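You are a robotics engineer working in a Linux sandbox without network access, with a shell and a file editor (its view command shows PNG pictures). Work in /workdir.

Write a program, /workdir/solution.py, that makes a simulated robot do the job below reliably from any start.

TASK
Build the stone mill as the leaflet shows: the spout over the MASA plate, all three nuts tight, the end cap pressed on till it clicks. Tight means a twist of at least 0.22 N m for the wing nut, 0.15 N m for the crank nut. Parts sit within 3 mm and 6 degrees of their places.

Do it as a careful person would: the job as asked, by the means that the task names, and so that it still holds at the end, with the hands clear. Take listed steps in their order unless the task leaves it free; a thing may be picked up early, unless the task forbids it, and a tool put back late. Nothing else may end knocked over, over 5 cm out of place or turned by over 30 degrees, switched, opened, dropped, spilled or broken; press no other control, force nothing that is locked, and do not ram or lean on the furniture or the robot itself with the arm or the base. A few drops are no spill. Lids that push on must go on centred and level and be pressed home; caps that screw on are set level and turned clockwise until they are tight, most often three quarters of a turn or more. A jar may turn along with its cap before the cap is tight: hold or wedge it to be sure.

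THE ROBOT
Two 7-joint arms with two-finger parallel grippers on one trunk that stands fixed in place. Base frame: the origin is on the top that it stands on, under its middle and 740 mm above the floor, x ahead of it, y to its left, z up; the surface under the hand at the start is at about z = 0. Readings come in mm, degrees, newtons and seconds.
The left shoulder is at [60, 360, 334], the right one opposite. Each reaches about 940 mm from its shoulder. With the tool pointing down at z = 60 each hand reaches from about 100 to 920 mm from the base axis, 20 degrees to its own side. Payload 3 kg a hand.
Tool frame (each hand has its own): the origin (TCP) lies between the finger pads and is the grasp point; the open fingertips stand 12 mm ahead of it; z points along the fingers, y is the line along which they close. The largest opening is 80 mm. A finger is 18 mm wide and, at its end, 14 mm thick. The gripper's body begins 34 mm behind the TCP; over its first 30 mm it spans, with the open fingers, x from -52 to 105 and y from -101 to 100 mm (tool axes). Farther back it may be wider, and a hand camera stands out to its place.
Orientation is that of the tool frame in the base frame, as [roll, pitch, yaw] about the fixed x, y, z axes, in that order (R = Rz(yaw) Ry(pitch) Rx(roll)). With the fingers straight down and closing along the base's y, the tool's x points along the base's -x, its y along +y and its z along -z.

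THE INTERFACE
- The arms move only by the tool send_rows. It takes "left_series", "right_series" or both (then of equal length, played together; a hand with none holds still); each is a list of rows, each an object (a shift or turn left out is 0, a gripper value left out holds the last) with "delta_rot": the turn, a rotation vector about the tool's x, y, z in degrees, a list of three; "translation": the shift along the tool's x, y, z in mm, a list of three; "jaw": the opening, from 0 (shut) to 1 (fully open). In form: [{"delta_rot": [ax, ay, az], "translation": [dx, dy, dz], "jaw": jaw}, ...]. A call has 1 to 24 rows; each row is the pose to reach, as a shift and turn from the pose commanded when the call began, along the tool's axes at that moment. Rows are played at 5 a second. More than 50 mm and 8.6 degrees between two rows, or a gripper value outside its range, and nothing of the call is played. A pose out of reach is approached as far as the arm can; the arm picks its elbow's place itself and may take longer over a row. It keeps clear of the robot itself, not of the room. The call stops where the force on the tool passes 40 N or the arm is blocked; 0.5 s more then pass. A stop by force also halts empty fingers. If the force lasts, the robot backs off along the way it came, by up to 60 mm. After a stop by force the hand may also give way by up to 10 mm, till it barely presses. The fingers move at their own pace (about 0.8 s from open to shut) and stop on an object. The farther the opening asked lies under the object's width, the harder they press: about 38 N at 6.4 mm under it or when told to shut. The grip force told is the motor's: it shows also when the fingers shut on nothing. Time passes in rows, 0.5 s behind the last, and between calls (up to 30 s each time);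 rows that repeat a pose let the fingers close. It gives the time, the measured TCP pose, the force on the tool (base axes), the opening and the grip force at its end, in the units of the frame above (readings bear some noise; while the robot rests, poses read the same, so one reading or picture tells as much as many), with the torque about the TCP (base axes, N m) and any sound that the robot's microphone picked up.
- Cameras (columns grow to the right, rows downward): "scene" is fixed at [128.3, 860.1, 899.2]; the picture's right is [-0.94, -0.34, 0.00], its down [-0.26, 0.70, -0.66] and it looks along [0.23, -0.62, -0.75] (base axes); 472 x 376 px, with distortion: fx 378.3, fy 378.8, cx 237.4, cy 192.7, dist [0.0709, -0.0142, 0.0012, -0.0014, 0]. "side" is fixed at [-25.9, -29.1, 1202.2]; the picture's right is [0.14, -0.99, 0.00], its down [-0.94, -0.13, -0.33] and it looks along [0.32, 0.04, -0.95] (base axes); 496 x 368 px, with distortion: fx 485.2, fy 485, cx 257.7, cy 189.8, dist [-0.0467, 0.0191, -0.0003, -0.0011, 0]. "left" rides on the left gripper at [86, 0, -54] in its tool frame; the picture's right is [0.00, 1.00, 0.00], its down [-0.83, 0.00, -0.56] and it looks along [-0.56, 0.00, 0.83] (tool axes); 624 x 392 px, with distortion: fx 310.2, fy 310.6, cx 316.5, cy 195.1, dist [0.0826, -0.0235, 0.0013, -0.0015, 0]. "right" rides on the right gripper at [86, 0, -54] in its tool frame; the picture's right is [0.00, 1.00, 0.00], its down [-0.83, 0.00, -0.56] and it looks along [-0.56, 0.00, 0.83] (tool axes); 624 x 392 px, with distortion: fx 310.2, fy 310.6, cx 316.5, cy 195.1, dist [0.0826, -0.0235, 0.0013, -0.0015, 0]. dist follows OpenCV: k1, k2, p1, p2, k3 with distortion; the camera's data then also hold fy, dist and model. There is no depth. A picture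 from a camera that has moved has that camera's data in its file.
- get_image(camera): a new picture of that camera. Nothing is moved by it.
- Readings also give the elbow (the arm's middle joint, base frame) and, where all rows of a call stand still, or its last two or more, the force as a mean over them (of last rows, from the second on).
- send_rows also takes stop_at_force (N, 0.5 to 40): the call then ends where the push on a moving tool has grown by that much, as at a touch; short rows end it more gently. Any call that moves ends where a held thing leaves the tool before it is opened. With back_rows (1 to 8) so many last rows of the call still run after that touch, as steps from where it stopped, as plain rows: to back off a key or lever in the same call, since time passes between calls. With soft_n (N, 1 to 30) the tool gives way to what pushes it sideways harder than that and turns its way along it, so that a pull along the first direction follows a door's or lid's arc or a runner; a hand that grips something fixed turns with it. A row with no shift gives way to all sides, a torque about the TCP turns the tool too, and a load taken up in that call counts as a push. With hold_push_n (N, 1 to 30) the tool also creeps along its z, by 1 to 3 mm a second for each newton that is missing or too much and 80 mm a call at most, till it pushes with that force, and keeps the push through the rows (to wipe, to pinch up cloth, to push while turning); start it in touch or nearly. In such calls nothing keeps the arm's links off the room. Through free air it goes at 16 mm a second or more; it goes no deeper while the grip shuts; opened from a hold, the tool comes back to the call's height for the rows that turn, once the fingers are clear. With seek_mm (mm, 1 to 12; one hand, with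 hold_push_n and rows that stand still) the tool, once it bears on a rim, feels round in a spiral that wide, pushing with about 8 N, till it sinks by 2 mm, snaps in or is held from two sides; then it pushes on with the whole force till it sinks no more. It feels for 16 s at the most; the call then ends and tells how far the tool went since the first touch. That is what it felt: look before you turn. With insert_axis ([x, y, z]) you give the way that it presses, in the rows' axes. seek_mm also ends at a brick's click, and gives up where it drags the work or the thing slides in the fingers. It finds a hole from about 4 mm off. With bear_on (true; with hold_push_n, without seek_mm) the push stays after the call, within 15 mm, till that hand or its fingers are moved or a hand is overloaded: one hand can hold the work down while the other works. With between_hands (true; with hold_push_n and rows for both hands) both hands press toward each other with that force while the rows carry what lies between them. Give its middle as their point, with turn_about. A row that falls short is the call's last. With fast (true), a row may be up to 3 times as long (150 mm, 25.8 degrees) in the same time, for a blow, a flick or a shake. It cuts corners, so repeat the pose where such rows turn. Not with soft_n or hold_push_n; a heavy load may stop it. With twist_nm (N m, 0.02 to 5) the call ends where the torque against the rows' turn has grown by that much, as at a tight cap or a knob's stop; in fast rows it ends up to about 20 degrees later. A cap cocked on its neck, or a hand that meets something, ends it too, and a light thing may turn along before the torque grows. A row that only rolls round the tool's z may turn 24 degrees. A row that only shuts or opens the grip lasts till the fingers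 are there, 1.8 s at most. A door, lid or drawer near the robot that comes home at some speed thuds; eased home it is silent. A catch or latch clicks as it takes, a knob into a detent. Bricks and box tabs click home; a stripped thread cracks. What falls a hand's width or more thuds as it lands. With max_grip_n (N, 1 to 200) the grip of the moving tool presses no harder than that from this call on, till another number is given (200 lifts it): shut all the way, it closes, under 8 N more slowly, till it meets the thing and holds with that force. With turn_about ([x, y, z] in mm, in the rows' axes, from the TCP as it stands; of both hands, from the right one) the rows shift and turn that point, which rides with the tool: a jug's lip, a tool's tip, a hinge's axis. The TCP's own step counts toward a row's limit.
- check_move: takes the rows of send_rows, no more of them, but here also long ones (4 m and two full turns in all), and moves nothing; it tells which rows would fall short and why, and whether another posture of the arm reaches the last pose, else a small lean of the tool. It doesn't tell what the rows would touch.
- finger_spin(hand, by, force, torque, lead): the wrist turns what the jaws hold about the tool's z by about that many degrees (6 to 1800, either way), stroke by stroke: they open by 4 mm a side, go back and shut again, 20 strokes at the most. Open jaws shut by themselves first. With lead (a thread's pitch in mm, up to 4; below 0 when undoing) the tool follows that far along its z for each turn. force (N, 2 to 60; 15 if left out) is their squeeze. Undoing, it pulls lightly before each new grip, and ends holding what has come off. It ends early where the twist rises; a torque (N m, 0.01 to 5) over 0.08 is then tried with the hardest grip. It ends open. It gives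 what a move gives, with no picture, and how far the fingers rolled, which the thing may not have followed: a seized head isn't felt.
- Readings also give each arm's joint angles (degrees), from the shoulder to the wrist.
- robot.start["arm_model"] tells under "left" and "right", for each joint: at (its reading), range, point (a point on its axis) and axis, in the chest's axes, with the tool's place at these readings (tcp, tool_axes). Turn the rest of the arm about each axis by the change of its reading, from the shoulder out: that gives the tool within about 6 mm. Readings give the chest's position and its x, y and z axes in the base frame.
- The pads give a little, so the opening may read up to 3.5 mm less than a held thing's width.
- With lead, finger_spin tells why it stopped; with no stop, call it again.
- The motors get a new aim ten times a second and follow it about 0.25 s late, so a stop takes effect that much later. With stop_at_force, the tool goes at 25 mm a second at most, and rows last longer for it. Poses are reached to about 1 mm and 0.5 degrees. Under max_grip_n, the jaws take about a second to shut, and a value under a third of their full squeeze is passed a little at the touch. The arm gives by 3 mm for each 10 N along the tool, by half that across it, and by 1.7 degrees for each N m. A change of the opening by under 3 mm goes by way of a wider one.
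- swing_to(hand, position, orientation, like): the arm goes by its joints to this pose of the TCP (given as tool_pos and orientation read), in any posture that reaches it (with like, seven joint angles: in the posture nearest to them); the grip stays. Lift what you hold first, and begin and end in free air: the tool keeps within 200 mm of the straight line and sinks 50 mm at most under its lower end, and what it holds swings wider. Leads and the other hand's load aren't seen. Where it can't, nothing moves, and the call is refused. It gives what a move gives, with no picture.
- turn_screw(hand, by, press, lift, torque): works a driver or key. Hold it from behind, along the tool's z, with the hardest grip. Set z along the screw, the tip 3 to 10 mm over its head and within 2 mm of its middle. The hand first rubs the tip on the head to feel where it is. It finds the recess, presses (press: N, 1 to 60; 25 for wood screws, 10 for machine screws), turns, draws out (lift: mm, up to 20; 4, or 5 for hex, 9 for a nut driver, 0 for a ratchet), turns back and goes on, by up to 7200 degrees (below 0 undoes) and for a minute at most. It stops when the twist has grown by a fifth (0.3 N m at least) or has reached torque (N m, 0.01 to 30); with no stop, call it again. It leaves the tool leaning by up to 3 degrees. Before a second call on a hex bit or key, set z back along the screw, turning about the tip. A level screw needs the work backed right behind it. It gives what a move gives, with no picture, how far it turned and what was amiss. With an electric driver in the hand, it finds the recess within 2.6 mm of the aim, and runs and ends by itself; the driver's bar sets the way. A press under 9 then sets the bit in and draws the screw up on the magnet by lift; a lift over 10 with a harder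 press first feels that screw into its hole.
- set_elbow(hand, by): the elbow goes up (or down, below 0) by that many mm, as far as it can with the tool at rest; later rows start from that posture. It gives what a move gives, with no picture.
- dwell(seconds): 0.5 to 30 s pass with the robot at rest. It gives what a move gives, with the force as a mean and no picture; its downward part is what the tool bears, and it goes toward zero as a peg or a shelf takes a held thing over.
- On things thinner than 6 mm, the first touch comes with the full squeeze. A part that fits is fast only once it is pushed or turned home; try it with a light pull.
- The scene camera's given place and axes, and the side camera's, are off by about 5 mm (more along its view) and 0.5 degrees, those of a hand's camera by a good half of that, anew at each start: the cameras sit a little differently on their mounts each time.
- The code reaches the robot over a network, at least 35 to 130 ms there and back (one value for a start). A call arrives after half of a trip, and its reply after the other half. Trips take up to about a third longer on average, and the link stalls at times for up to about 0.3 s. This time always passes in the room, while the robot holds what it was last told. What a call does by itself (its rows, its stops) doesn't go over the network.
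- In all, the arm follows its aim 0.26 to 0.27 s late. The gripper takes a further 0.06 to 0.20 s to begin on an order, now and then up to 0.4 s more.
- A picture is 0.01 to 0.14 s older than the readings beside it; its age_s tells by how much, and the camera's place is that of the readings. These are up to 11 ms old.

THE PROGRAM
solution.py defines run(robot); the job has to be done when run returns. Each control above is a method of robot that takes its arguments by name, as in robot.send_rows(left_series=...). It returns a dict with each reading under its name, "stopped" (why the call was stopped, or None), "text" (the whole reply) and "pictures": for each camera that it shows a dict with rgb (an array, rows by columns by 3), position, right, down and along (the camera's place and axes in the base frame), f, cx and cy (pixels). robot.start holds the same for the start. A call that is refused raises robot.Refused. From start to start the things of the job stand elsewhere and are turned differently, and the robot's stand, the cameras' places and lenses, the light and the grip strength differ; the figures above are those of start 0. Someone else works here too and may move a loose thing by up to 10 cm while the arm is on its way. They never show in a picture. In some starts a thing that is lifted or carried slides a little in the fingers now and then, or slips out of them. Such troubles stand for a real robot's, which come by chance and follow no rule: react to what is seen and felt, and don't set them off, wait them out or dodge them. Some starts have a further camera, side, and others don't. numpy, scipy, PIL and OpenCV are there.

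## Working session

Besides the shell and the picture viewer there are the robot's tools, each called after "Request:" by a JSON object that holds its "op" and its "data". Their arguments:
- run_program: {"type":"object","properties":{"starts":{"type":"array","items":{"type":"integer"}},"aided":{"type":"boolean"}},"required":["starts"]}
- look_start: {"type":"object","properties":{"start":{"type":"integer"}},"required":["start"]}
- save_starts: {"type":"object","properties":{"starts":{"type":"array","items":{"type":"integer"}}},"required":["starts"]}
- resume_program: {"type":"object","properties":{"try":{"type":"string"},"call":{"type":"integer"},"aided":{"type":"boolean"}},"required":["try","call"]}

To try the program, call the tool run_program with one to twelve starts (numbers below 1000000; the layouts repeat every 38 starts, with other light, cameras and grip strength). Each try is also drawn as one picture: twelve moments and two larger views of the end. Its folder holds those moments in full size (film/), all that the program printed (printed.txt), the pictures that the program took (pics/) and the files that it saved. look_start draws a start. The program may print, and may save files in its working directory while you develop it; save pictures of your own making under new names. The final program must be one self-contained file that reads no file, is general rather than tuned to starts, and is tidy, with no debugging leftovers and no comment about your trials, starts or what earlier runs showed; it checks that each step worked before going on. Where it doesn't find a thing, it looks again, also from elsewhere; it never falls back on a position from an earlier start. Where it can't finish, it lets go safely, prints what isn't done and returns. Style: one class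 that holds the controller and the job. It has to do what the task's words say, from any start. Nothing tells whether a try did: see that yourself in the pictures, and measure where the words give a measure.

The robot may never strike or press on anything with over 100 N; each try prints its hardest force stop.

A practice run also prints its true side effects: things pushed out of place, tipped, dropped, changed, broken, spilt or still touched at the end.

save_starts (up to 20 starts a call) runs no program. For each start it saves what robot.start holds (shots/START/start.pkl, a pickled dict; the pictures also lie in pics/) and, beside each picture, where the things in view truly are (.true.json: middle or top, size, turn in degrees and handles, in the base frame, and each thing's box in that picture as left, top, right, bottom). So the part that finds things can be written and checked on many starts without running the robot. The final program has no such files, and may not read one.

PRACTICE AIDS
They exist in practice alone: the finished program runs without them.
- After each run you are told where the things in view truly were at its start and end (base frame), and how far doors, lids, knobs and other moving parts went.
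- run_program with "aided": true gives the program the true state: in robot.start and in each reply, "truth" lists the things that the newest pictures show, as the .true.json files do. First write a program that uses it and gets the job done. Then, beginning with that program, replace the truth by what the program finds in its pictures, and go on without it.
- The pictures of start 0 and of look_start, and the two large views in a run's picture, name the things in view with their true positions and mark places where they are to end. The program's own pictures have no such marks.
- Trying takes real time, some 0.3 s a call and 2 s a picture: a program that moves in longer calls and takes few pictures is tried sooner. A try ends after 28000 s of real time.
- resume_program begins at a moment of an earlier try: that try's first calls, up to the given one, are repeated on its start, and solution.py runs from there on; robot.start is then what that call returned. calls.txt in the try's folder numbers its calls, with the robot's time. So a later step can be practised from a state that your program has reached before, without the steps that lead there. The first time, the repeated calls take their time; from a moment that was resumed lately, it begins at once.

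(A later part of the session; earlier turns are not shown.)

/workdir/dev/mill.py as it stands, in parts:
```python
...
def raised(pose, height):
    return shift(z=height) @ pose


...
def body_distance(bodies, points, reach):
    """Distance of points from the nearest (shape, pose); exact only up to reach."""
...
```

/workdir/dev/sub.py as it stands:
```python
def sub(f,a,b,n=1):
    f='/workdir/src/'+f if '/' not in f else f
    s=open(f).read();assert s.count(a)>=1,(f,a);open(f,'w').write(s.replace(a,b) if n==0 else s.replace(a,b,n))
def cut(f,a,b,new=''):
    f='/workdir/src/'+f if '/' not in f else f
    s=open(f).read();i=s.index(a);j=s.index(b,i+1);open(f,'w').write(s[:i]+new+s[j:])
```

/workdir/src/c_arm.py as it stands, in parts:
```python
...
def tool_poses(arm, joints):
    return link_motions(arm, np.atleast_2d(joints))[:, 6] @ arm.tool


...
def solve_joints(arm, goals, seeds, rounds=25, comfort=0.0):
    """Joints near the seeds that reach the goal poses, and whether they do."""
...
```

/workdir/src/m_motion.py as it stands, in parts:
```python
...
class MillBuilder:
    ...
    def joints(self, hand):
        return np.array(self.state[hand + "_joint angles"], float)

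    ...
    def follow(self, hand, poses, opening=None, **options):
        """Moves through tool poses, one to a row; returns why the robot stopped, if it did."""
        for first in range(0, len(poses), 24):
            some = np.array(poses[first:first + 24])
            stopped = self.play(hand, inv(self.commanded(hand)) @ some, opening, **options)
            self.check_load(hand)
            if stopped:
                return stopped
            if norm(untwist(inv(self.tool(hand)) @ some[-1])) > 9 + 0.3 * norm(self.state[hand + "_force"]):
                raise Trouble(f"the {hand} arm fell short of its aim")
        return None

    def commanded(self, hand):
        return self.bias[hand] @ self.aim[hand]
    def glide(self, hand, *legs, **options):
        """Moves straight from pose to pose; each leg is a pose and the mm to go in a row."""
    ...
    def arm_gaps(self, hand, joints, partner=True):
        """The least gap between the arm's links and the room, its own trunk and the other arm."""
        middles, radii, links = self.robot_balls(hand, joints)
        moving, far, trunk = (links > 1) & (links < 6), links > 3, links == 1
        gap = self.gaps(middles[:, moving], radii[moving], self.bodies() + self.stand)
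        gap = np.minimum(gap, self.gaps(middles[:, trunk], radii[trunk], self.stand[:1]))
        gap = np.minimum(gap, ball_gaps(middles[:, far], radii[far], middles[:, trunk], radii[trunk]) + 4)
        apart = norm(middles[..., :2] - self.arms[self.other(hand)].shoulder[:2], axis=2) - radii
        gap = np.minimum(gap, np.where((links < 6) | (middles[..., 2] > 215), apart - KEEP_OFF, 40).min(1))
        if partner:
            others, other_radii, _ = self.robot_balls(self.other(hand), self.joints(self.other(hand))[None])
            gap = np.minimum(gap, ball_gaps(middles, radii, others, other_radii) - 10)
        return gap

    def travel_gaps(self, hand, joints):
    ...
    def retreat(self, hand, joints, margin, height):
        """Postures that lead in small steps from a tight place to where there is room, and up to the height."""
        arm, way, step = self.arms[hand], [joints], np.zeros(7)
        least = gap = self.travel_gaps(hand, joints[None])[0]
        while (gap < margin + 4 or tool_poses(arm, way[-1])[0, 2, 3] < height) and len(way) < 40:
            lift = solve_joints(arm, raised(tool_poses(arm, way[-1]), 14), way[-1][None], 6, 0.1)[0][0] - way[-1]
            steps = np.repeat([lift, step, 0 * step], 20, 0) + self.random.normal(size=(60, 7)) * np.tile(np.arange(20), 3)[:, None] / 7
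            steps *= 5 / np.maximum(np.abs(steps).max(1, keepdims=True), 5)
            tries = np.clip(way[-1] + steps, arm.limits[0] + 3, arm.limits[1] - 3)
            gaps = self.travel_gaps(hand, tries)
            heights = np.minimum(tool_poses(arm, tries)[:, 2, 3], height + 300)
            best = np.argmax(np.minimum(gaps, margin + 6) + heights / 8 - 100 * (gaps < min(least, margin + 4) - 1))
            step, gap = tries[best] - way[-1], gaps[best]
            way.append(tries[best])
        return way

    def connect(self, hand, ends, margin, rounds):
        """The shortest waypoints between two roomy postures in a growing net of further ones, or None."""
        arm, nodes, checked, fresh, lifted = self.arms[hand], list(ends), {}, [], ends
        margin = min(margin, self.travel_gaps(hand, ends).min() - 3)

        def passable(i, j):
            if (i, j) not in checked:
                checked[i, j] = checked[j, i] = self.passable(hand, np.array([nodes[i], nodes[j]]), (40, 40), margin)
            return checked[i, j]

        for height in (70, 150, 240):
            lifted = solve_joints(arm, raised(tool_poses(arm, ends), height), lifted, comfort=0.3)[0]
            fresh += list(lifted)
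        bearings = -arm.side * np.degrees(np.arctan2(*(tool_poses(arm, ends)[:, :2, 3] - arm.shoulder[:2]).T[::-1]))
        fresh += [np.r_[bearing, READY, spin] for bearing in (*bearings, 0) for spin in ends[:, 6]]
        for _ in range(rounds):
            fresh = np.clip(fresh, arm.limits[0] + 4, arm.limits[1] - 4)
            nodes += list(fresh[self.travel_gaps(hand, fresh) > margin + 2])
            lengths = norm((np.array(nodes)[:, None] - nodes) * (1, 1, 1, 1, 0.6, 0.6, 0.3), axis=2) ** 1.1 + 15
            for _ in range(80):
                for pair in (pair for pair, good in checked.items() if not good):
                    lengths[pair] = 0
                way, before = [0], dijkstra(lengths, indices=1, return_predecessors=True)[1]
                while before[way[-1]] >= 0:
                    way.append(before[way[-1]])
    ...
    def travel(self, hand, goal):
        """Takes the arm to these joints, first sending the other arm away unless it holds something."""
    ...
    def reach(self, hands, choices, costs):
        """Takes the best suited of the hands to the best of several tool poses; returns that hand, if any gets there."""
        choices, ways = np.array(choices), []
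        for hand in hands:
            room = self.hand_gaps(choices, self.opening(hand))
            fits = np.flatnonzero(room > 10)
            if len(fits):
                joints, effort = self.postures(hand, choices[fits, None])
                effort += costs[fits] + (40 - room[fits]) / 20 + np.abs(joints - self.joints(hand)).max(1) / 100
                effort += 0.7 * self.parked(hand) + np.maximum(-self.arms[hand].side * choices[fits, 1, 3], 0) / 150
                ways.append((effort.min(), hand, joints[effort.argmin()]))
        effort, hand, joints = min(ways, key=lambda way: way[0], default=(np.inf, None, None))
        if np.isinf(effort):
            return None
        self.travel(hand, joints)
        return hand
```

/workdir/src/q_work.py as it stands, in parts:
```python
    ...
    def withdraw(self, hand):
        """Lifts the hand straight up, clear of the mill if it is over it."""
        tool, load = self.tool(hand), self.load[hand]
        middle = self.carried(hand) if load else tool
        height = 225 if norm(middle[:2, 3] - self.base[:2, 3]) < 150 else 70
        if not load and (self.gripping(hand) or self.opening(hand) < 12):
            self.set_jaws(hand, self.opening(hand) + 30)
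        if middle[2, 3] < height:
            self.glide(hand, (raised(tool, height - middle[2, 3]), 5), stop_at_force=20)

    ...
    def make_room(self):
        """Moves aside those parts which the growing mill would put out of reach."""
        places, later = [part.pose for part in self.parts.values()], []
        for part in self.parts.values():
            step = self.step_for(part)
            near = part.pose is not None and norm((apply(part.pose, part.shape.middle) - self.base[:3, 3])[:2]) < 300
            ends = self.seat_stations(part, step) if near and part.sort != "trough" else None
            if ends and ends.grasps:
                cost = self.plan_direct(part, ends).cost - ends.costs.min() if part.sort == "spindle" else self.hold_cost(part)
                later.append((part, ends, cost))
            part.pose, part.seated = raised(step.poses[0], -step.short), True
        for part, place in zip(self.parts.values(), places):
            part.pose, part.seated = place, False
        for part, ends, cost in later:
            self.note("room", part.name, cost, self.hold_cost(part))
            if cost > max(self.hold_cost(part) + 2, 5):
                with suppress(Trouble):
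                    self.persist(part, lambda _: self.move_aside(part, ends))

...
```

```bash
cd /workdir; cat src/b_parts.py src/f_kinds.py; cat dev/build.py dev/mk.sh dev/hook_base.py dev/h13.py
```

```text
# ---------------------------------------------------------------- the parts

def bore(profile, make=lathe, through=True):
    """A hole that opens upward and, if through, downward too."""
    (low, first), (high, last) = profile[0], profile[-1]
    return make([(low - 20, first)] * through + list(profile) + [(high + 20, last)], hole=True)


def post(y):
    return [lathe([(18, 15.7), (21.5, 15.7), (29, 9), (133, 8.7), (136.4, 10.8), (140, 10.8)], y=y),
            lathe([(140, 3.9), (164, 3.9), (165, 3.1)], y=y)]


def wing(side):
    return loft([(3.2, side * 7.5, 1.5, 2, 0), (11.3, side * 11.5, 5.5, 2, 0), (14.8, side * 13, 5, 2, 0),
                 (20.7, side * 15.3, 2.5, 2, 0)])


POST_Y = 112
BASE = solid(block((-85, 85), (-135, 135), (0, 18)), square([(18, 16), (31, 16)]), square([(31, 14.8), (34, 14.8)]),
             *post(POST_Y), *post(-POST_Y), bore([(4, 6.35), (31, 6.35)], through=False), bore([(31, 7.4), (34, 7.4)], through=False),
             *[lathe([(18, 5.5), (19, 5.3)], x, y) for x, y in product((-68, 68), (-118, 118))])
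TROUGH = solid(lathe([(0, 79.6), (24, 79.6)]), block((-108, -70), (-21, 21), (0, 24)),
               bore([(3.5, 76.6), (24, 76.6)], through=False), block((-130, -60), (-18, 18), (3.5, 24, 44), hole=True),
               bore([(0, 16.5), (3.5, 16.5)], square))
BED = solid(lathe([(0, 55.1), (30.2, 55.1)]), bore([(0, 16.7), (30.2, 16.7)], square))
SPINDLE = solid(lathe([(0, 4.5), (2.5, 6), (49, 6)]), square([(49, 6), (122, 6), (124, 5)]), lathe([(124, 6), (162, 6)]),
                square([(162, 4.2), (178, 4.2)]), lathe([(178, 3), (190, 3)]))
RUNNER = solid(lathe([(0, 55), (22.7, 55), (25.9, 49.1), (26.7, 26)]), lathe([(26, 25.9), (42.4, 25.9), (43.6, 24)]),
               bore([(0, 21), (43.6, 21)]), block((-21.5, 21.5), (-4.9, 4.9), (2, 13.9)), square([(2, 10.3), (14, 10.3)]),
               bore([(2, 7.1), (14, 7.1)], square))
WORM = solid(lathe([(0, 11.05), (50, 11.05)]), bore([(0, 6.65), (50, 6.65)], square))
HOPPER = solid(lathe([(0, 29.5), (18.5, 29.5), (50, 58.9), (54, 58.9)]), bore([(0, 26.3), (18.5, 26.3), (50, 54.4), (54, 54.4)]))
BRIDGE = solid(block((-125.5, 125.5), (-13, 13), (0, 12)), lathe([(0, 21), (12, 21)]), bore([(0, 9.1), (12, 9.1)]),
               *[lathe([(z, 4.1) for z in (-20, 0, 12, 32)], x, hole=True) for x in (-POST_Y, POST_Y)])
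BUSH = solid(lathe([(0, 7.8), (2.5, 7.8)]), lathe([(2.5, 9), (13, 9)]), lathe([(13, 14), (22, 14)]), bore([(0, 6.2), (22, 6.2)]))
WING_NUT = solid(lathe([(0, 8.9), (12, 7.55)]), wing(1), wing(-1), bore([(0, 4.1), (12, 4.1)]))
CRANK_ARM = 75.5
CRANK = solid(lathe([(0, 12), (18, 12)]), block((-CRANK_ARM, 0), (-8, 8), (0, 9.3)),
              lathe([(0, 12), (9.3, 12)], -CRANK_ARM), lathe([(9.3, 3.75), (72.3, 3.75), (73.3, 2.8)], -CRANK_ARM),
              bore([(0, 4.5), (18, 4.5)], square))
CRANK_NUT = solid(lathe([(0, 8.5), (5.5, 8.5)]), lathe([(5.5, 13), (16, 13)]), bore([(0, 3), (16, 3)]))
GRIP_PROFILE, GRIP_FOOT = np.array([(0, 10.5), (8, 12.6), (28, 13.8), (47, 12.3), (55.3, 10.5)]), 9.5
GRIP = solid(lathe(GRIP_PROFILE), bore([(0, 5), (55.3, 5)]))
CRANK_WITH_GRIP = solid(lathe(GRIP_PROFILE + (GRIP_FOOT, 0), -CRANK_ARM), *CRANK.lofts)
CAP = solid(lathe([(0, 8.4), (1.2, 9.4), (13.6, 9.4), (15.8, 5.7)]))
LEAFLET = solid(block((-96, 96), (-210, 210), (0, 3)), loft([(0, -94, 2, 210, 0), (265, 56, 2, 210, 0)]),
                loft([(0, 0, 90, 140, 0), (200, 25, 5, 140, 0)]))
SPINDLE_FOOT, CRANK_FOOT = 4.0, 163.7
NUT_HOME = {"wing nut": 151.7, "crank nut": 182.3}
NUT_LEAD = {"wing nut": 1.25, "crank nut": 1.0}
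ON_PIN = ("grip", "end cap")
DROOP = 4.0
UNSEEN = solid(block((150, 900), (-1200, 1400), (0, 280)))
NEIGHBOURS = ((-250, 610, 110), (60, 690, 280), (-250, 860, 250))
ORDER = ("trough", "bed stone", "spindle", "runner stone", "feed worm", "hopper", "bridge", "bush", "first wing nut",
         "second wing nut", "crank", "crank nut", "grip", "end cap")
KEEP_FREE = solid(block((-150, 110), (-135, 135), (0, 50)))


# ---------------------------------------------------------------- the kinds of parts and how to hold them

def pinch(point, azimuth, lean, width, cost=0.0, spare=11, roll=0.0, exact=True):
    """A grasp in a part's frame. The fingers close across the azimuth; a positive lean lifts the camera.

    A grasp that is not exact serves only to move the part about on the table.
    """
    pose = shift(*point) @ turn(z=azimuth) @ turn(x=roll) @ turn(y=lean) @ DOWN
    return Record(pose=pose, width=width, opening=min(width + spare, 80), offset=0.0, cost=cost, exact=exact)


def over(floor, lean):
    """The height of the tool when its leaning fingertips are just over a floor."""
    return floor + TIP * np.cos(np.radians(lean)) + 9 * abs(np.sin(np.radians(lean)))


def lowest_tip(tool):
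    return tool[2, 3] + TIP * tool[2, 2] - 9 * abs(tool[2, 0])


def round_pinches(floor, width, leans, exact_leans, step=15, x=0, cost=0.0):
    return [pinch((x, 0, over(floor, lean)), azimuth, lean, width, cost + abs(lean) / 25, exact=lean in exact_leans)
            for azimuth, lean in product(range(0, 360, step), leans)]


def turned(grasp, angle):
    return Record(**{**vars(grasp), "pose": turn(z=angle) @ grasp.pose})


def filling(shape):
    """Balls that cover the shape, for keeping it clear of things while it is carried."""
    step = np.clip(norm(shape.high - shape.low) / 14, 5, 13)
    axes = [np.linspace(low + 2, high - 2, int((high - low) / step) + 2) for low, high in zip(shape.low, shape.high)]
    points = np.array(list(product(*axes)))
    points = points[distance(shape, points) < 0.45 * step]
    return np.c_[points, np.full(len(points), 0.4 * step)]


def kind(shape, colours, level, period, grasps, outline_period=None, rest=np.eye(4)):
    """level is the height at which it shows best; period is the turn that leaves it as it was, 0 if any does."""
    return Record(shape=shape, colours=colours, level=level, period=period, grasps=grasps, rest=rest, righted=[],
                  balls=filling(shape), outline_period=period if outline_period is None else outline_period)


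def resting(shape, attitude):
    """The pose with this attitude in which the shape touches the table, with its middle over the origin."""
    skin = np.vstack([outline(piece, section, 3)[0] for piece in shape.lofts if not piece.hole for section in piece.sections])
    pose = shift(*-apply(attitude, shape.middle)) @ attitude
    return raised(pose, -apply(pose, skin)[:, 2].min())


def tipped(sort, angle, spin=0, point=None, width=None, reversible=False):
    """A kind as it lies when it has tipped over by the angle, to be pinched at the point or else as usual.

    Let go in a righted pose, it stands up, or falls on its side if it was upside down.
    """
    tilts = [angle, max(angle - 78, 0)] + [angle + 78] * reversible
    rest, *righted = (resting(sort.shape, turn(y=tilt) @ turn(z=spin)) for tilt in tilts)
    grasps = [pinch(apply(rest, point), side, lean, width, abs(lean) / 50, 14)
              for side, lean in product(SIDES, range(-42, 55, 6))] if point else []
    for grasp in grasps:
        grasp.pose = inv(rest) @ grasp.pose
        for pose in (rest, righted[0], rest):
            grasp.pose = inv(pose) @ raised(pose @ grasp.pose, max(1.5 - lowest_tip(pose @ grasp.pose), 0))
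    return Record(**{**vars(sort), "rest": rest, "righted": righted, "grasps": grasps or sort.grasps, "period": 360, "leeway": (3, 3, 2),
                     "outline_period": 0 if angle == 180 else 180 if reversible else 360, "level": apply(rest, sort.shape.middle)[2]})


SIDES = (0, 180)
LEANS = (0, 20, -20, 40, -40, 55)
KINDS = {
    "trough": kind(TROUGH, (GREY,), 12, 360, [
        turned(pinch((0, 78.1, over(5.5, lean)), side, lean, 3, abs(lean) / 20, 24), angle)
        for angle, side, lean in product(range(120, 421, 10), SIDES, (0, 20, -20))]),
    "runner stone": kind(RUNNER, (GREY, RED), 26, 90, round_pinches(29, 52, (42, 62), (42, 62), 5, cost=-1.5) + round_pinches(29, 52, (0, 20), ()), 0),
    "bed stone": kind(BED, (GREY,), 26, 90, [
        turned(pinch((0, 35.5, over(14.5, lean)), side, lean, 38, abs(lean) / 15, 14), angle)
        for angle, side, lean in product(range(0, 360, 90), SIDES, (0, 12, -12))], 0),
    "hopper": kind(HOPPER, (GREY,), 42, 0, [
        turned(pinch((0, 52.5, 48), side, lean, 3, abs(lean) / 20, 50, 39 if side else -39), angle)
        for angle, side, lean in product(range(0, 360, 15), SIDES, (0, 20, -20))]),
    "bridge": kind(BRIDGE, (RED,), 12, 180, [
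        pinch((x, 0, over(1, lean)), side, lean, 26, abs(lean) / 30 + abs(x) / 40)
        for x, side, lean in product((-55, -45, -35, 35, 45, 55), SIDES, (0, 15, -15, 30, -30))]),
    "spindle": kind(SPINDLE, (GREY,), 12, 90, [
        turned(pinch((np.sign(lean) * (over(1, 90 - abs(lean)) - 6), 0, z), 0, lean, 12, (z - 95) / 12 + abs(lean) / 60), angle)
        for angle, z, lean in product(range(0, 360, 90), (97, 108), (-90, -75, -60, -48, 68, 78, 90))],
        360, shift(-95, 0, 6) @ turn(y=90)),
    "crank": kind(CRANK, (RED,), 12, 360, [
        pinch((x, 0, over(floor, lean)), side, lean, width, abs(lean) / 25 + (x == 0) / 2)
        for (x, floor, width), side, lean in product(((-30, 1, 16), (0, 3, 24)), SIDES, LEANS)]
        + round_pinches(42, 7.6, LEANS, (), 30, -CRANK_ARM, 2)),
    "feed worm": kind(WORM, (GREY,), 42, 90, round_pinches(30, 25, (44, 56), (44, 56), 5, cost=-1.5) + round_pinches(24, 25, LEANS, ()), 0),
    "grip": kind(GRIP, (HANDLE,), 42, 0, round_pinches(28, 26, LEANS, (0, 20, -20))),
    "bush": kind(BUSH, (BRASS, GLARE), 12, 0, round_pinches(13.5, 28, LEANS, (0,))),
    "crank nut": kind(CRANK_NUT, (BRASS, GLARE), 12, 0, round_pinches(5, 26, LEANS, (0,))),
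    "wing nut": kind(WING_NUT, (GREY,), 12, 180, round_pinches(3.5, 16, LEANS, (0,), 180) + [
        turned(grasp, 90) for grasp in round_pinches(6, 36, LEANS, (), 180, cost=1)]),
    "end cap": kind(CAP, (GREY,), 12, 0, round_pinches(2, 19, LEANS, (0, 20, -20))),
}
RAKES = [pinch((0, 26, over(3, lean)), -90 if lean > 0 else 90, lean, 50, abs(lean) / 20) for lean in (-5, -15, -25, 15, 30, 40)]
FORKS = [pinch((-CRANK_ARM, 0, 30), 180 * (lean > 0) + skew, lean, 7.6, abs(skew) / 40, 28)
         for lean, skew in product((60, 75, 90, -48, -60, -75, -90), (0, 20, -20, 40, -40))]
NUT_STROKE, HANDY_CRANK_YAW = 52, 112
TIPPED = {
    "feed worm": [(90, 0, (0, 0, 25), 25, True)],
    "grip": [(90, 0, (0, 0, 27.6), 27, True)],
    "hopper": [(60,), (180, 0, (0, 0, 5), 59)],
    "bush": [(angle, 0, (0, 0, 17), 28) for angle in (68, 90, 180)],
    "crank nut": [(angle, 0, (0, 0, 11), 26) for angle in (90, 180)],
    "end cap": [(angle, 0, (0, 0, 8), 19) for angle in (90, 180)],
    "wing nut": [(97, 90, (0, 0, 17), 35), (51, 0, (0, 0, 6), 16)],
    "crank": [(97, spin, (-CRANK_ARM, 0, 45), 7.6) for spin in (90, -90)],
}

for name, sort in KINDS.items():
    sort.push = {"runner stone": 4, "feed worm": 4, "grip": 5, "bush": 4}.get(name, 3)
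    sort.slack = {"trough": 1.2, "bed stone": 1.5, "runner stone": 10, "feed worm": 8, "crank": 8, "bridge": 0.5}.get(name, 0)
    sort.pivot = 5 if name in ("trough", "spindle", "crank", "bridge", "bed stone", "hopper") else 1
    sort.leeway = {"spindle": (18, 5, 25), "bridge": (8, 5, 20), "wing nut": (3, 25, 25), "trough": (3, 4, 0), "bed stone": (2, 3, 0), "hopper": (2, 4, 0),
                   "crank": (3, 5, 0), "runner stone": (3, 15, 8), "feed worm": (4.5, 15, 4), "grip": (4.5, 15, 3)}.get(name, (5, 15, 25))
    sort.short = {"runner stone": 7, "feed worm": 2.5}.get(name, 0)
    sort.tipped = [tipped(sort, *way) for way in TIPPED.get(name, ())]


def spiral(radius, slack, phase):
    """Offsets (x, y, turn) that wind out to the radius and come back to the middle, while they rock by the slack."""
    count = int(np.clip(6 * radius + 2, 10, 22))
    shares = np.sqrt(np.arange(1, count + 1) / count)
    angles = phase + shares * min(count * 2.6 / radius, 2 * np.pi * radius / 0.9)
    out = np.c_[radius * shares * np.cos(angles), radius * shares * np.sin(angles), slack * np.sin(np.arange(1, count + 1) * 2 * np.pi / count)]
    return np.vstack([out, 0.4 * out[-1], np.zeros(3)])


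def part_span(shape):
    return (shape.high - shape.low)[:2].max()


def like_poses(pose, sort):
    """The poses in which a part of this kind looks and fits the same."""
    return [pose @ turn(z=angle) for angle in range(0, 360, sort.period or 30)]
import glob,sys
src=''.join(open(f).read() for f in sorted(glob.glob('/workdir/src/*.py')))
open('/workdir/dev/mill.py','w').write(src)
if len(sys.argv)>1:
    extra=open(sys.argv[1]).read() if sys.argv[1]!='final' else ''
    open('/workdir/solution.py','w').write(src+extra)
#!/bin/bash
cd /workdir; cat dev/hook_base.py $1 > dev/_h.py; python3 dev/build.py dev/_h.py; python3 -c "import solution"; date


import pickle,time,os,json,sys,traceback
np.set_printoptions(precision=1,suppress=True,linewidth=200)
LOG=open('log.txt','w') if os.path.basename(os.getcwd())!='workdir' else sys.stdout
def log(*a):print(*a,file=LOG,flush=True)
KEYS=('mount','bias','base','parts','fixtures','wall','clutter','load','extra')
class Dev(MillBuilder):
    nv=0;nc=0;tag='';extra=None
    def call(self,control,**a):
        t=time.time();h=a.get('hand') or ('left' if 'left_series' in a else 'right');t0=self.state['t']
        try:r=super().call(control,**a)
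        except self.robot.Refused as e:
            log('  REFUSED',control,e);raise
        self.nc+=1;s=self.state
        x={k:v for k,v in a.items() if 'series' not in k and k not in('hand','position','orientation','like')}
        if control=='swing_to':x=f"like{np.array(a['like'])} q{self.joints(h)}"
        if control=='send_rows':r0=a[h+'_series'];x=f"n{len(r0)} {np.array(r0[-1]['translation'])}{np.array(r0[-1]['delta_rot'])} {x or ''}"
        tx=' '.join(l for l in r['text'].split('\n') if not any(l.startswith(k) for k in('left_','right_','chest','t: ','stopped (')) and 'joints allow' not in l)
        log(f"  #{self.nc} {s['t']:.1f} {control[:5]} {h[0]} {x or ''} -> {s[h+'_tool_pos']} {s[h+'_orientation']} F{s[h+'_force']} M{s[h+'_moment']} o{s[h+'_opening']} g{s[h+'_grip_force']} {r['stopped'] or ''} {tx[:400]}")
        return r
    def look(self,hand):
        v=super().look(hand);self.nc+=1
        v.tag=self.tag+'-'+sys._getframe(1).f_code.co_name
        d={k:x for k,x in vars(v).items() if k!='tones'};d['rgb']=cv2.imencode('.png',v.rgb)[1]
        d['world']={n:(p.pose,p.seated) for n,p in self.parts.items()};d['load']={h:l and (l.part.name,l.pose) for h,l in self.load.items()};d['base']=self.base
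        pickle.dump(d,open(f'v{self.nc:03d}_{v.tag.replace(" ","")}.pkl','wb'));log(f'  #{self.nc} look',hand,v.tag)
        return v
    def save(self,name):
        pickle.dump({'nc':self.nc,'st':{k:v for k,v in self.state.items() if k not in('pictures','truth')},**{k:getattr(self,k) for k in KEYS}},open(f'ck_{name.replace(" ","")}.pkl','wb'));log('CHECKPOINT',name,self.nc)
    def restore(self,f):
        d=pickle.load(open(f,'rb'))
        for k,v in d.items():setattr(self,k,v)
        self.bias={h:np.eye(4) for h in self.HANDS}
        for p in self.parts.values():
            for k,v in vars(self.new_part(p.name)).items():
                if k in('kind','shape') or not hasattr(p,k):setattr(p,k,v)
    def inspect(self,part):
        self.tag=part.name;r=super().inspect(part);log('INSPECT',part.name,part.proven,None if part.pose is None or not r else round(self.score(part,r),2),None if part.pose is None else (part.pose[:2,3],round(yaw_of(part.pose),1)));return r
    def note(self,*a):
        if a[0]=='TROUBLE':print(f"{self.state['t']:.0f}s",a[1]);self.ntr=getattr(self,'ntr',0)+1;self.save(f'trouble{self.ntr}')
        log('   ',*[np.round(x,2).tolist() if isinstance(x,(np.ndarray,float,np.floating)) else x for x in a])
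    def persist(self,part,work):
        self.tag=part.name;log('PART',part.name);super().persist(part,work);self.save(part.name+('' if part.seated else '_aside'))
    def cheat(self):
        s=self.s=int(os.getcwd().split('_start')[1].split('/')[0]);w=pickle.load(open('/workdir/dev/worlds.pkl','rb'))[s%38]
        self.base=w['base'];self.wall=w['wall'];bx,by=self.base[:2,3]
        self.fixtures={'base':(BASE,self.base),'leaflet':(LEAFLET,w['leaflet']),'div':(solid(block((-96,96),(-55,2),(0,88)),lathe([(0,102),(52,60)],190,-194),lathe([(0,90),(58,60)],-60,-179)),shift(bx+30,by-506))}
        for n,P in w['parts'].items():self.parts[n].pose=P;self.parts[n].proven=True
        self.park('right');views=[]
        for h,k in(('left',1),('right',-1)):
            for d in((-100,120*k,0),(60,0,0),(-60,-60*k,0)):views+=self.look_from_above([h],self.base[:3,3]+d,380)
        self.calibrate(views);self.fixtures['base']=(BASE,self.base);log('CAL',self.base[:2,3],yaw_of(self.base),[untwist(m) for m in self.mount.values()]);self.save('cheat')
TN={'trough':('masa trough',(-14.5,0,12)),'bed stone':('bed stone',(0,0,15)),'runner stone':('runner stone',(0,0,22)),'feed worm':('feed worm',(0,0,25)),'hopper':('corn hopper',(0,0,27)),'bridge':('mill bridge',(0,0,6)),'bush':('bearing bush',(0,0,11)),'crank':('mill crank',(-37.5,0,37)),'grip':('crank grip',(0,0,27.5)),'wing nut':('wing nut',(0,0,10.5)),'crank nut':('crank nut',(0,0,8)),'end cap':('end cap',(0,0,8)),'spindle':('mill spindle',(0,0,95))}
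class Spy:
    def __init__(s,r):s.r=r;s.truth=None
    def __getattr__(s,k):return getattr(s.r,k)
    def get_image(s,**a):
        x=s.r.get_image(**a);s.truth=x.get('truth');return x
def tline(b,part,pose):
    T=getattr(b.robot,'truth',None)
    if not T or pose is None:return ''
    n,c=TN[part.sort];c=apply(pose,c);ts=[t for t in T if t['name']==n]
    if not ts:return f'{part.name}:unseen'
    t=min(ts,key=lambda t:norm(t['centre']-c))
    return f"{part.name}: true-bel{np.array(t['centre'])-c} @{np.array(t['centre'])-b.base[:3,3]} yaw{t['yaw']:.0f}/{yaw_of(pose):.1f} tilt{t['tilt']}/{tilt_of(pose):.1f} z{t['foot_top_z']}"
def truthlog(b,*names):
    o=[tline(b,l.part,b.carried(h)) for h,l in b.load.items() if l]+[tline(b,b.parts[n],b.parts[n].pose) for n in names]
    if any(o):log('    TRUE',' | '.join(o))
def _wrap(name,after):
    f=getattr(MillBuilder,name)
    def g(self,*a,**k):
        r=f(self,*a,**k);after(self,*a);return r
    setattr(Dev,name,g)
_wrap('sight_mate',lambda b,v:truthlog(b,*[n for n in('spindle','crank') if b.parts[n].seated][-1:]))
_wrap('check_seat',lambda b,p,*a:truthlog(b,p.name,*['spindle']*(b.parts['spindle'].seated and p.name!='spindle')))
_wrap('find_crank',lambda b:truthlog(b,'crank','crank nut'))
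_wrap('tighten',lambda b,p,*a:truthlog(b,p.name))
def chain(b,names):
    for n in names:
        p=b.parts[n]
        try:b.persist(p,b.fit_part)
        except Exception as e:
            log('FAILED',n,repr(e),traceback.format_exc() if not isinstance(e,Trouble) else '');print('FAILED',n,e)
            for h,l in b.load.items():
                if l:b.look(h);truthlog(b)
            return False
    return True
def run(robot):
    b=Dev(Spy(robot))
    sv=b.survey
    def survey():
        sv();b.save('survey');log('BASE',b.base[:2,3],yaw_of(b.base),b.wall,[untwist(m) for m in b.mount.values()])
    b.survey=survey
    try:b.run()
    except Exception:log('CRASH',traceback.format_exc());print(traceback.format_exc()[-600:])
    print('t',b.state['t'],'cpu',round(time.process_time()))
```

```bash
cd /workdir; cat src/c_arm.py; cat dev/t29.py; cat dev/sub.py; grep -n "def body_distance" -A16 src/a_geom.py; tail -3 /tmp/emu/a.txt | cut -c1-400
```

```text
# ---------------------------------------------------------------- the arms

def hand_balls():
    """Balls (x, y, z, radius) in the tool frame that fill the gripper without its fingers."""
    rows = [row_of_balls((x, -92, -39), (x, 92, -39), 5, 7) for x in (-14, 0, 14)]
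    rows += [row_of_balls((0, -81, -56), (0, 81, -56), 21, 14),
             row_of_balls((0, -77, -78), (0, 77, -78), 25, 20),
             row_of_balls((0, -75, -104), (0, 75, -104), 28, 30),
             row_of_balls((0, 0, -95), (0, 0, -95), 33),
             row_of_balls((0, -76, -130), (0, 76, -130), 24, 40),
             row_of_balls((0, 0, -135), (0, 0, -245), 49, 22),
             row_of_balls((30, 0, -94), (76, 0, -75), 5, 6),
             row_of_balls((87, 0, -66), (87, 0, -66), 16)]
    rows += [row_of_balls((x, -10, z), (x, 10, z), 4, 7)
             for x, z in ((72, -66), (83, -60), (93, -53), (101, -67), (-47, -46), (-47, -58),
                          (-47, -68), (-47, -77), (-36, -46))]
    return np.vstack(rows)


def finger_balls():
    """Balls in the tool frame that fill both fingers when they are shut."""
    tip = [(x, y, z, 3) for x, y, z in product((-6, 0, 6), (3, 11), (TIP - 3, 3, -3))]
    shank = [(x, y, z, 5.5) for x in (-4.5, 4.5) for y, z in ((13, -10), (17, -17), (20, -24), (20, -31))]
    return np.vstack([tip + shank, np.array(tip + shank) * (1, -1, 1, 1)])


TIP = 12.0
READY = (-15.0, 0.0, 115.0, 0.0, 80.0)
HAND_BALLS, FINGER_BALLS = hand_balls(), finger_balls()


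def placed_fingers(poses, openings):
    spread = np.sign(FINGER_BALLS[:, 1:2]) * poses[:, None, :3, 1] * np.reshape(openings, (-1, 1, 1)) / 2
    return placed_balls(poses, FINGER_BALLS) + spread


def make_arm(model, chest):
    """The arm's chain and balls round its links, from the robot's own description."""
    points = apply(chest, model["point"])
    axes = unit(np.array(model["axis"]) @ chest[:3, :3].T)
    tool = np.eye(4)
    tool[:3, :3] = Rotation.from_matrix(np.array(model["tool_axes"]).T).as_matrix()
    tool[:3, 3] = model["tcp"]
    shoulder, upper, elbow, wrist = points[0], points[2], points[3], points[4]
    fore = axes[4] * np.sign(axes[4] @ (wrist - elbow))
    strap = -np.sign(shoulder[1]) * axes[5]
    links = [(1, row_of_balls(shoulder - 65 * axes[1], shoulder + 65 * axes[1], 66)),
             (1, row_of_balls(between_points(shoulder, upper, 0.3), upper, 64)),
             (3, row_of_balls(elbow - 55 * axes[3], elbow + 55 * axes[3], 62)),
             (3, row_of_balls(wrist - 350 * fore, wrist - 200 * fore, 60, 50)),
             (4, row_of_balls(wrist - 160 * fore + 55 * strap, wrist - 50 * fore + 88 * strap, 44, 37)),
             (4, row_of_balls(wrist, wrist + 80 * strap, 56, 40))]
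    limits = np.array(model["range"], float).T
    limits[1, 3] -= 2
    return Record(at=np.array(model["at"]), limits=limits, points=points, axes=axes,
                  cross=np.cross(np.eye(3), axes[:, None]), tool=chest @ tool, shoulder=shoulder,
                  side=np.sign(shoulder[1]), balls=np.vstack([b for _, b in links]),
                  ball_link=np.concatenate([[k] * len(b) for k, b in links]))


def between_points(start, end, share):
    return start + share * (end - start)


def link_motions(arm, joints):
    """How far each link has moved from its described place: (n, 7, 4, 4) for joints (n, 7)."""
    angle = np.radians(joints - arm.at)[..., None, None]
    rotation = np.eye(3) + np.sin(angle) * arm.cross + (1 - np.cos(angle)) * (arm.cross @ arm.cross)
    motions = np.tile(np.eye(4), (len(joints), 7, 1, 1))
    motions[..., :3, :3] = rotation
    motions[..., :3, 3] = arm.points - (rotation @ arm.points[..., None])[..., 0]
    for k in range(1, 7):
        motions[:, k] = motions[:, k - 1] @ motions[:, k]
    return motions


def tool_poses(arm, joints):
    return link_motions(arm, np.atleast_2d(joints))[:, 6] @ arm.tool


def placed_balls(poses, balls):
    """Middles (n, m, 3) of balls that ride with each of the poses."""
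    return balls[:, :3] @ poses[:, :3, :3].transpose(0, 2, 1) + poses[:, None, :3, 3]


def link_balls(arm, joints):
    motions = link_motions(arm, joints)[:, arm.ball_link]
    return (motions[..., :3, :3] @ arm.balls[:, :3, None])[..., 0] + motions[..., :3, 3]


def joint_room(arm, joints):
    return np.minimum(joints - arm.limits[0], arm.limits[1] - joints)


def solve_joints(arm, goals, seeds, rounds=25, comfort=0.0):
    """Joints near the seeds that reach the goal poses, and whether they do."""
    joints = np.array(seeds, float)
    for step in range(rounds + 1):
        motions = link_motions(arm, joints)
        tool = motions[:, 6] @ arm.tool
        twists = Rotation.from_matrix(goals[:, :3, :3] @ tool[:, :3, :3].transpose(0, 2, 1)).as_rotvec()
        error = np.c_[(goals[:, :3, 3] - tool[:, :3, 3]) / 300, twists]
        if step == rounds:
            return joints, norm(error, axis=1) < 0.003
        axes = (motions[..., :3, :3] @ arm.axes[..., None])[..., 0]
        points = (motions[..., :3, :3] @ arm.points[..., None])[..., 0] + motions[..., :3, 3]
        rates = np.concatenate([np.cross(axes, tool[:, None, :3, 3] - points) / 300, axes], 2)
        jacobian = rates.transpose(0, 2, 1)
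        push = np.radians(np.maximum(25 + arm.limits[0] - joints, 0) - np.maximum(25 + joints - arm.limits[1], 0))
        push *= comfort * (step < rounds - 4)
        error -= (jacobian @ push[..., None])[..., 0]
        damping = (1e-4 + 0.03 * (error ** 2).sum(1))[:, None, None] * np.eye(6)
        change = (rates @ np.linalg.solve(jacobian @ rates + damping, error[..., None]))[..., 0] + push
        change *= np.minimum(1, 0.5 / np.maximum(np.abs(change).max(1, keepdims=True), 1e-9))
        joints = np.clip(joints + np.degrees(change), arm.limits[0] + 2, arm.limits[1] - 2)


def posture_seeds(arm, goals):
    """First guesses (n, k, 7) of the joints for each goal, with the elbow and the wrist in several places."""
    wrist = goals[:, :3, 3] - 207 * goals[:, :3, 2] - arm.shoulder
    bearing = -arm.side * np.degrees(np.arctan2(wrist[:, 1], wrist[:, 0]))
    lean = np.interp(norm(wrist[:, :2], axis=1), (200, 450, 750), (-10, 10, 60))
    bend = np.interp(norm(wrist, axis=1), (250, 500, 720), (165, 120, 50))
    seeds = []
    for swivel, roll, flex in ((0, 0, 60), (0, 70, 60), (0, -70, 60), (55, 0, 60), (-55, 0, 60), (55, 90, 60), (-55, -90, 60),
                               (-90, 70, 60), (90, -70, 60), (0, 140, 0), (0, -140, 0)):
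        seed = np.c_[bearing - 0.7 * swivel, lean + 0.25 * abs(swivel) + (60 - flex) / 3, 0 * lean + swivel, bend,
                     np.tile((roll, flex, -45), (len(goals), 1))]
        rest = inv(tool_poses(arm, seed)) @ goals
        spin = np.degrees(np.arctan2(rest[:, 1, 0] - rest[:, 0, 1], rest[:, 0, 0] + rest[:, 1, 1]))
        seed[:, 6] += spin * np.sign(arm.axes[6] @ arm.tool[:3, 2])
        seeds.append(np.clip(seed, arm.limits[0] + 10, arm.limits[1] - 10))
    return np.stack(seeds, 1)


def posture_cost(arm, joints):
    """Low for a posture with a raised elbow and room at every joint."""
    cramped = (np.maximum(22 - joint_room(arm, joints), 0) ** 2).sum(-1) / 100
    return (cramped + (joints[..., 2] / 90) ** 2 + (joints[..., 4] / 110) ** 2
            + (np.maximum(45 - joints[..., 3], 0) / 12) ** 2 + (np.minimum(joints[..., 1], 0) / 60) ** 2)


HAND_HULL = np.vstack([row_of_balls((0, -70, -70), (0, 70, -70), 42, 35), row_of_balls((0, -35, -8), (0, 35, -8), 25, 35),
                       row_of_balls((0, 0, -135), (0, 0, -245), 50, 55), row_of_balls((0, -70, -125), (0, 70, -125), 32, 140),
                       row_of_balls((87, 0, -66), (87, 0, -66), 22)])
POLE = solid(lathe([(0, 52), (85, 52)]), block((-115, 58), (-28, 28), (85, 118)),
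             loft([(110, 0, 0, 0, 22), (850, -165, 0, 0, 22)]), block((-200, -70), (-70, 70), (830, 940)))
PEDESTAL = solid(lathe([(0, 76), (60, 70), (140, 58), (280, 58)]),
                 loft([(0, -70, 55, 65, 30), (90, -45, 35, 35, 30), (140, -10, 20, 20, 30)]))
PEDESTAL_GUARD = solid(lathe([(0, 106), (420, 106)]))
KEEP_OFF = 136.0


def ball_gaps(middles, radii, other_middles, other_radii):
    """The least gap between two sets of balls, for each of n placings."""
    apart = norm(middles[:, :, None] - other_middles[:, None], axis=-1)
    return (apart - radii[:, None] - other_radii).min((1, 2))
# offline emulation of the whole job: planning + paths
from t13 import *
class Emu(MillBuilder):
    def note(self,*a):pass
    def go(self,hand,q,alone=True):
        o=self.other(hand)
        if alone and not self.parked(o):self.go(o,np.r_[-65,READY,np.clip(self.joints(o)[6],-120,30)],False)
        t=time.time()
        for k in range(3):
            if self.plan_path(hand,q):break
            self.out.append('NOWAY')
        self.tp=getattr(self,'tp',0)+time.time()-t
        if time.time()-t>12:
            self.out.append(f'path{time.time()-t:.0f}s');pickle.dump(({k:v for k,v in vars(self).items() if k!='robot'}|{'state':{k:v for k,v in self.state.items() if k!='pictures'}},hand,q),open(f'/tmp/paths/{self.s}_{len(self.out)}.pkl','wb'))
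        self.state[hand+'_joint angles']=q
    def pick(self,part,move):
        self.state[move.hand+'_opening']=move.grasp.opening;self.go(move.hand,move.pick_joints)
        self.state[move.hand+'_opening']=move.grasp.width;self.load[move.hand]=Record(part=part,pose=inv(move.grasp.pose))
        T=move.pose@move.grasp.pose;lean=np.degrees(np.arcsin(np.clip(T[2,0],-1,1)))
        if move.cost>6 or not move.final:self.out.append(f"{part.name.replace(' ','')[:7]}{'' if move.final else '>'}{move.hand[0]}{lean:.0f}({move.cost:.0f})")
    def put_down(self,part,move):
        self.go(move.hand,move.place_joints);self.load[move.hand]=None;part.pose=move.pose;part.relays+=1
    def persist(self,part,work):
        try:
            for _ in range(5):
                if work(part):return
            raise Trouble('loop')
        except Trouble as e:
            self.out.append(f'FAIL[{part.name} @{(apply(part.pose,part.shape.middle)-self.base[:3,3])[:2].round().tolist()} {str(e)[:18]}]');self.failed(part)
    def failed(self,part):
        st=self.step_for(part);part.pose=raised(st.poses[0],-st.short);part.seated=True
    def fit_part(self,part):
        if part.sort=='bridge' and self.hold_cost(part)>12:
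            m=self.plan_rake(part);self.out.append(f'RAKE{m.cost:.0f}');self.state[m.hand+'_opening']=61;self.go(m.hand,m.pick_joints);part.pose=m.pose;return False
        st=self.step_for(part);move=self.plan_transfer(part,self.seat_stations(part,st));self.pick(part,move);self.put_down(part,move)
        if move.final:part.pose=raised(move.pose,-st.short-8*('wing' in part.name));part.seated=True
        if move.final and part.sort=='crank nut':
            m=self.plan_pair(self.parts['crank'].pose@turn(z=-4));self.out.append(f'pair{m.cost:.0f}')
            if np.isfinite(m.cost):
                self.state[m.hand+'_opening']=37;self.go(m.hand,m.pick_joints)
                self.state[m.hand+'_joint angles']=solve_joints(self.arms[m.hand],(m.pose@m.grasp.pose)[None],m.pick_joints[None])[0][0]
                self.state[m.helper+'_opening']=36;self.go(m.helper,m.fork_joints,False);self.go(m.helper,np.array([-65,-15,0,115,0,80,-45.]),False)
        return move.final
def emu(s):
    b=world(s);b.__class__=Emu;b.out=[];b.s=s;return b
if __name__=='__main__':
    for s in map(int,sys.argv[1:]):
        b=emu(s);t0=time.time();b.make_room();b.out.append('|')
        for p in b.parts.values():b.persist(p,b.fit_part)
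        print(s,b.base[:2,3].astype(int),f'{time.time()-t0:.0f}s ({b.tp:.0f})',' '.join(b.out),flush=True)
def sub(f,a,b,n=1):
    f='/workdir/src/'+f if '/' not in f else f
    s=open(f).read();assert s.count(a)>=1,(f,a);open(f,'w').write(s.replace(a,b) if n==0 else s.replace(a,b,n))
def cut(f,a,b,new=''):
    f='/workdir/src/'+f if '/' not in f else f
    s=open(f).read();i=s.index(a);j=s.index(b,i+1);open(f,'w').write(s[:i]+new+s[j:])
132:def body_distance(bodies, points, reach):
133-    """Distance of points from the nearest (shape, pose); exact only up to reach."""
134-    result = np.full(points.shape[:-1], 1e3)
135-    for shape, pose in bodies:
136-        local = (points - pose[:3, 3]) @ pose[:3, :3]
137-        near = np.maximum(shape.low - local, local - shape.high).max(-1) < reach
138-        if near.any():
139-            result[near] = np.minimum(result[near], distance(shape, local[near]))
140-    return result
141-
142-
143-def row_of_balls(start, end, radius, spacing=None):
144-    start, end = np.array(start, float), np.array(end, float)
145-    count = int(np.ceil(norm(end - start) / (spacing or radius))) + 1
146-    return np.c_[np.linspace(start, end, count), np.full(count, radius)]
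10 [ 385 -120] 43s (16) spindle>l30(6) | feedwor>l-0(2) crankr40(6) pair1
37 [ 385 -120] 55s (9) spindle>l15(8) | bush>r55(8) crank>r20(4) pair1
12 [385 -20] 53s (9) spindle>l30(5) endcap>l-0(3) | secondw>l20(4) pair1
```

```bash
cd /workdir; export OMP_NUM_THREADS=1 OPENBLAS_NUM_THREADS=1; cat > /tmp/e1.py <<'EOF'
import sys; sys.path.insert(0,'dev')
from sub import *
sub('m_motion.py','''        gap = np.minimum(gap, self.gaps(middles[:, trunk], radii[trunk], self.stand[:1]))
''','''        gap = np.minimum(gap, (body_distance(self.stand[:1], middles[:, trunk], radii[trunk] + 40) - radii[trunk]).min(1))
''')
cut('m_motion.py','''        arm, way, step = self.arms[hand], [joints], np.zeros(7)''','''    def connect(''','''        arm, way, step = self.arms[hand], [joints], np.zeros(7)
        least = self.travel_gaps(hand, joints[None])[0]
        lacks = [max(margin + 4 - least, 0) + max(height - tool_poses(arm, joints)[0, 2, 3], 0) / 8]
        while lacks[-1] > 0 and len(way) < min(40, np.argmin(lacks) + 12):
            lift = solve_joints(arm, raised(tool_poses(arm, way[-1]), 14), way[-1][None], 6, 0.1)[0][0] - way[-1]
            steps = np.repeat([lift, step, 0 * step], 20, 0) + self.random.normal(size=(60, 7)) * np.tile(np.arange(20), 3)[:, None] / 7
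            steps *= 5 / np.maximum(np.abs(steps).max(1, keepdims=True), 5)
            tries = np.clip(way[-1] + steps, np.minimum(arm.easy[0], joints), np.maximum(arm.easy[1], joints))
            gaps = self.travel_gaps(hand, tries)
            heights = np.minimum(tool_poses(arm, tries)[:, 2, 3], height + 300)
            best = np.argmax(np.minimum(gaps, margin + 6) + heights / 8 - 100 * (gaps < min(least, margin + 4) - 1))
            step = tries[best] - way[-1]
            way.append(tries[best])
            lacks.append(max(margin + 4 - gaps[best], 0) + max(height - heights[best], 0) / 8)
        return way[:np.argmin(lacks) + 1]

''')
sub('m_motion.py','fresh = np.clip(fresh, arm.limits[0] + 4, arm.limits[1] - 4)','fresh = np.clip(fresh, *arm.easy)')
sub('c_arm.py','''    limits[1, 3] -= 2
    return Record(at=np.array(model["at"]), limits=limits, points''','''    limits[1, 3] -= 2
    easy = np.array([limits[0] + (3, 3, 3, 30, 3, 3, 3), limits[1] - 3])
    return Record(at=np.array(model["at"]), limits=limits, easy=easy, points''')
cut('m_motion.py','''        effort, hand, joints = min(ways''','''        return hand
''','''        for effort, hand, joints in sorted(ways, key=lambda way: way[0]):
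            if np.isfinite(effort):
                with suppress(Trouble):
                    self.travel(hand, joints)
            ''')
s=open('src/m_motion.py').read()
s=s.rstrip('\n')+'\n        return None\n'
open('src/m_motion.py','w').write(s)
sub('q_work.py','''            self.glide(hand, (raised(tool, height - middle[2, 3]), 5), stop_at_force=20)''','''            with suppress(Trouble):
                self.glide(hand, (raised(tool, height - middle[2, 3]), 5), stop_at_force=20)''')
sub('q_work.py','"""Lifts the hand straight up, clear of the mill if it is over it."""','"""Lifts the hand straight up as far as the arm allows, clear of the mill if it is over it."""')
EOF
python3 /tmp/e1.py; python3 dev/build.py; tail -22 src/m_motion.py; cat dev/t13.py | head -30; grep -h "^31 \|^19 \|^13 " /tmp/emu/*.txt
```

```text
        """Folds the arm away to its own side."""
        goal = np.r_[-65, READY, np.clip(self.joints(hand)[6], -120, 30)]
        if not self.parked(hand):
            all(self.swing(hand, joints) for joints in self.plan_path(hand, goal) or ())

    def reach(self, hands, choices, costs):
        """Takes the best suited of the hands to the best of several tool poses; returns that hand, if any gets there."""
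        choices, ways = np.array(choices), []
        for hand in hands:
            room = self.hand_gaps(choices, self.opening(hand))
            fits = np.flatnonzero(room > 10)
            if len(fits):
                joints, effort = self.postures(hand, choices[fits, None])
                effort += costs[fits] + (40 - room[fits]) / 20 + np.abs(joints - self.joints(hand)).max(1) / 100
                effort += 0.7 * self.parked(hand) + np.maximum(-self.arms[hand].side * choices[fits, 1, 3], 0) / 150
                ways.append((effort.min(), hand, joints[effort.argmin()]))
        for effort, hand, joints in sorted(ways, key=lambda way: way[0]):
            if np.isfinite(effort):
                with suppress(Trouble):
                    self.travel(hand, joints)
                    return hand
        return None
from dv import *
NM={'masa trough':'trough','mill spindle':'spindle','corn hopper':'hopper','mill bridge':'bridge','bearing bush':'bush','mill crank':'crank','crank grip':'grip'}
ORDER=['trough','bed stone','spindle','runner stone','feed worm','hopper','bridge','bush','first wing nut','second wing nut','crank','crank nut','grip','end cap']
def world(s):
    b=MillBuilder(Record(Refused=KeyError,start=pickle.load(open(f'/workdir/shots/{s}/start.pkl','rb'))))
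    T={t['name']:t for t in truth(s)};sp=T['mill spindle']['centre']
    d=T.get('narrow divider')
    if d:bx,by=d['centre'][0]-30,d['centre'][1]+506
    else:bx,by={1:(335,30),5:(335,30),17:(385,80),23:(385,180),28:(385,180),29:(385,-20),31:(385,380)}[s]
    b.base=shift(bx,by);b.wall=bx+360;b.fixtures['base']=(BASE,b.base)
    L=T.get('stone mill leaflet');b.fixtures['leaflet']=(LEAFLET,shift(*L['centre'][:2])@turn(z=L['yaw']+90) if L else shift(bx+250,by))
    b.fixtures['div']=(solid(block((-96,96),(-55,2),(0,88)),lathe([(0,102),(52,60)],190,-194),lathe([(0,90),(58,60)],-60,-179)),shift(bx+30,by-506))
    for n,sh,P in tposes(s):
        n=NM.get(n,n)
        if n=='wing nut':n='second wing nut' if b.parts['first wing nut'].pose is not None else 'first wing nut'
        b.parts[n]=b.new_part(n);b.parts[n].pose=P
    for k,p in enumerate(b.missing()):p.pose=shift(bx-60,by+560-40*k)@p.kind.rest;print(s,'missing',p.name)
    for h in b.HANDS:b.state[h+'_joint angles']=[-65,-15,0,115,0,80,-45]
    return b
if __name__=='__main__':
  for s in map(int,sys.argv[1:]):
    b=world(s);o=[];t0=time.time()
    p=b.parts['spindle'];t=time.time();tr=b.plan_relay(p,b.seat_stations(p,b.step_for(p)));o.append(f'pre {tr.cost:.0f} {time.time()-t:.0f}s')
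    if np.isfinite(tr.cost):p.pose=tr.pose
    for n in ORDER:
        if n not in b.parts:o.append(n+':none');continue
        p=b.parts[n];st=b.step_for(p);t=time.time();txt=''
        try:
            for k in range(3):
                tr=b.plan_transfer(p,st);T=tr.pose@tr.grasp.pose
19 [385 380] 189s (93) spindle>l-9(11) | bush>r-0(8) path69s firstwi>l11(13) pair9 grip>l55(4)
31 [385 380] 85s (29) spindle>r35(11) | feedwor>l63(7) firstwil-0(7) secondwl-0(7) pair9 FAIL[end cap @[306.0, 260.0] no hand can take h]
13 [385 480] 91s (44) spindle>l-6(11) | RAKE2 bush>l55(11) secondwl-0(8) cranknu>r-20(7) pair7
```

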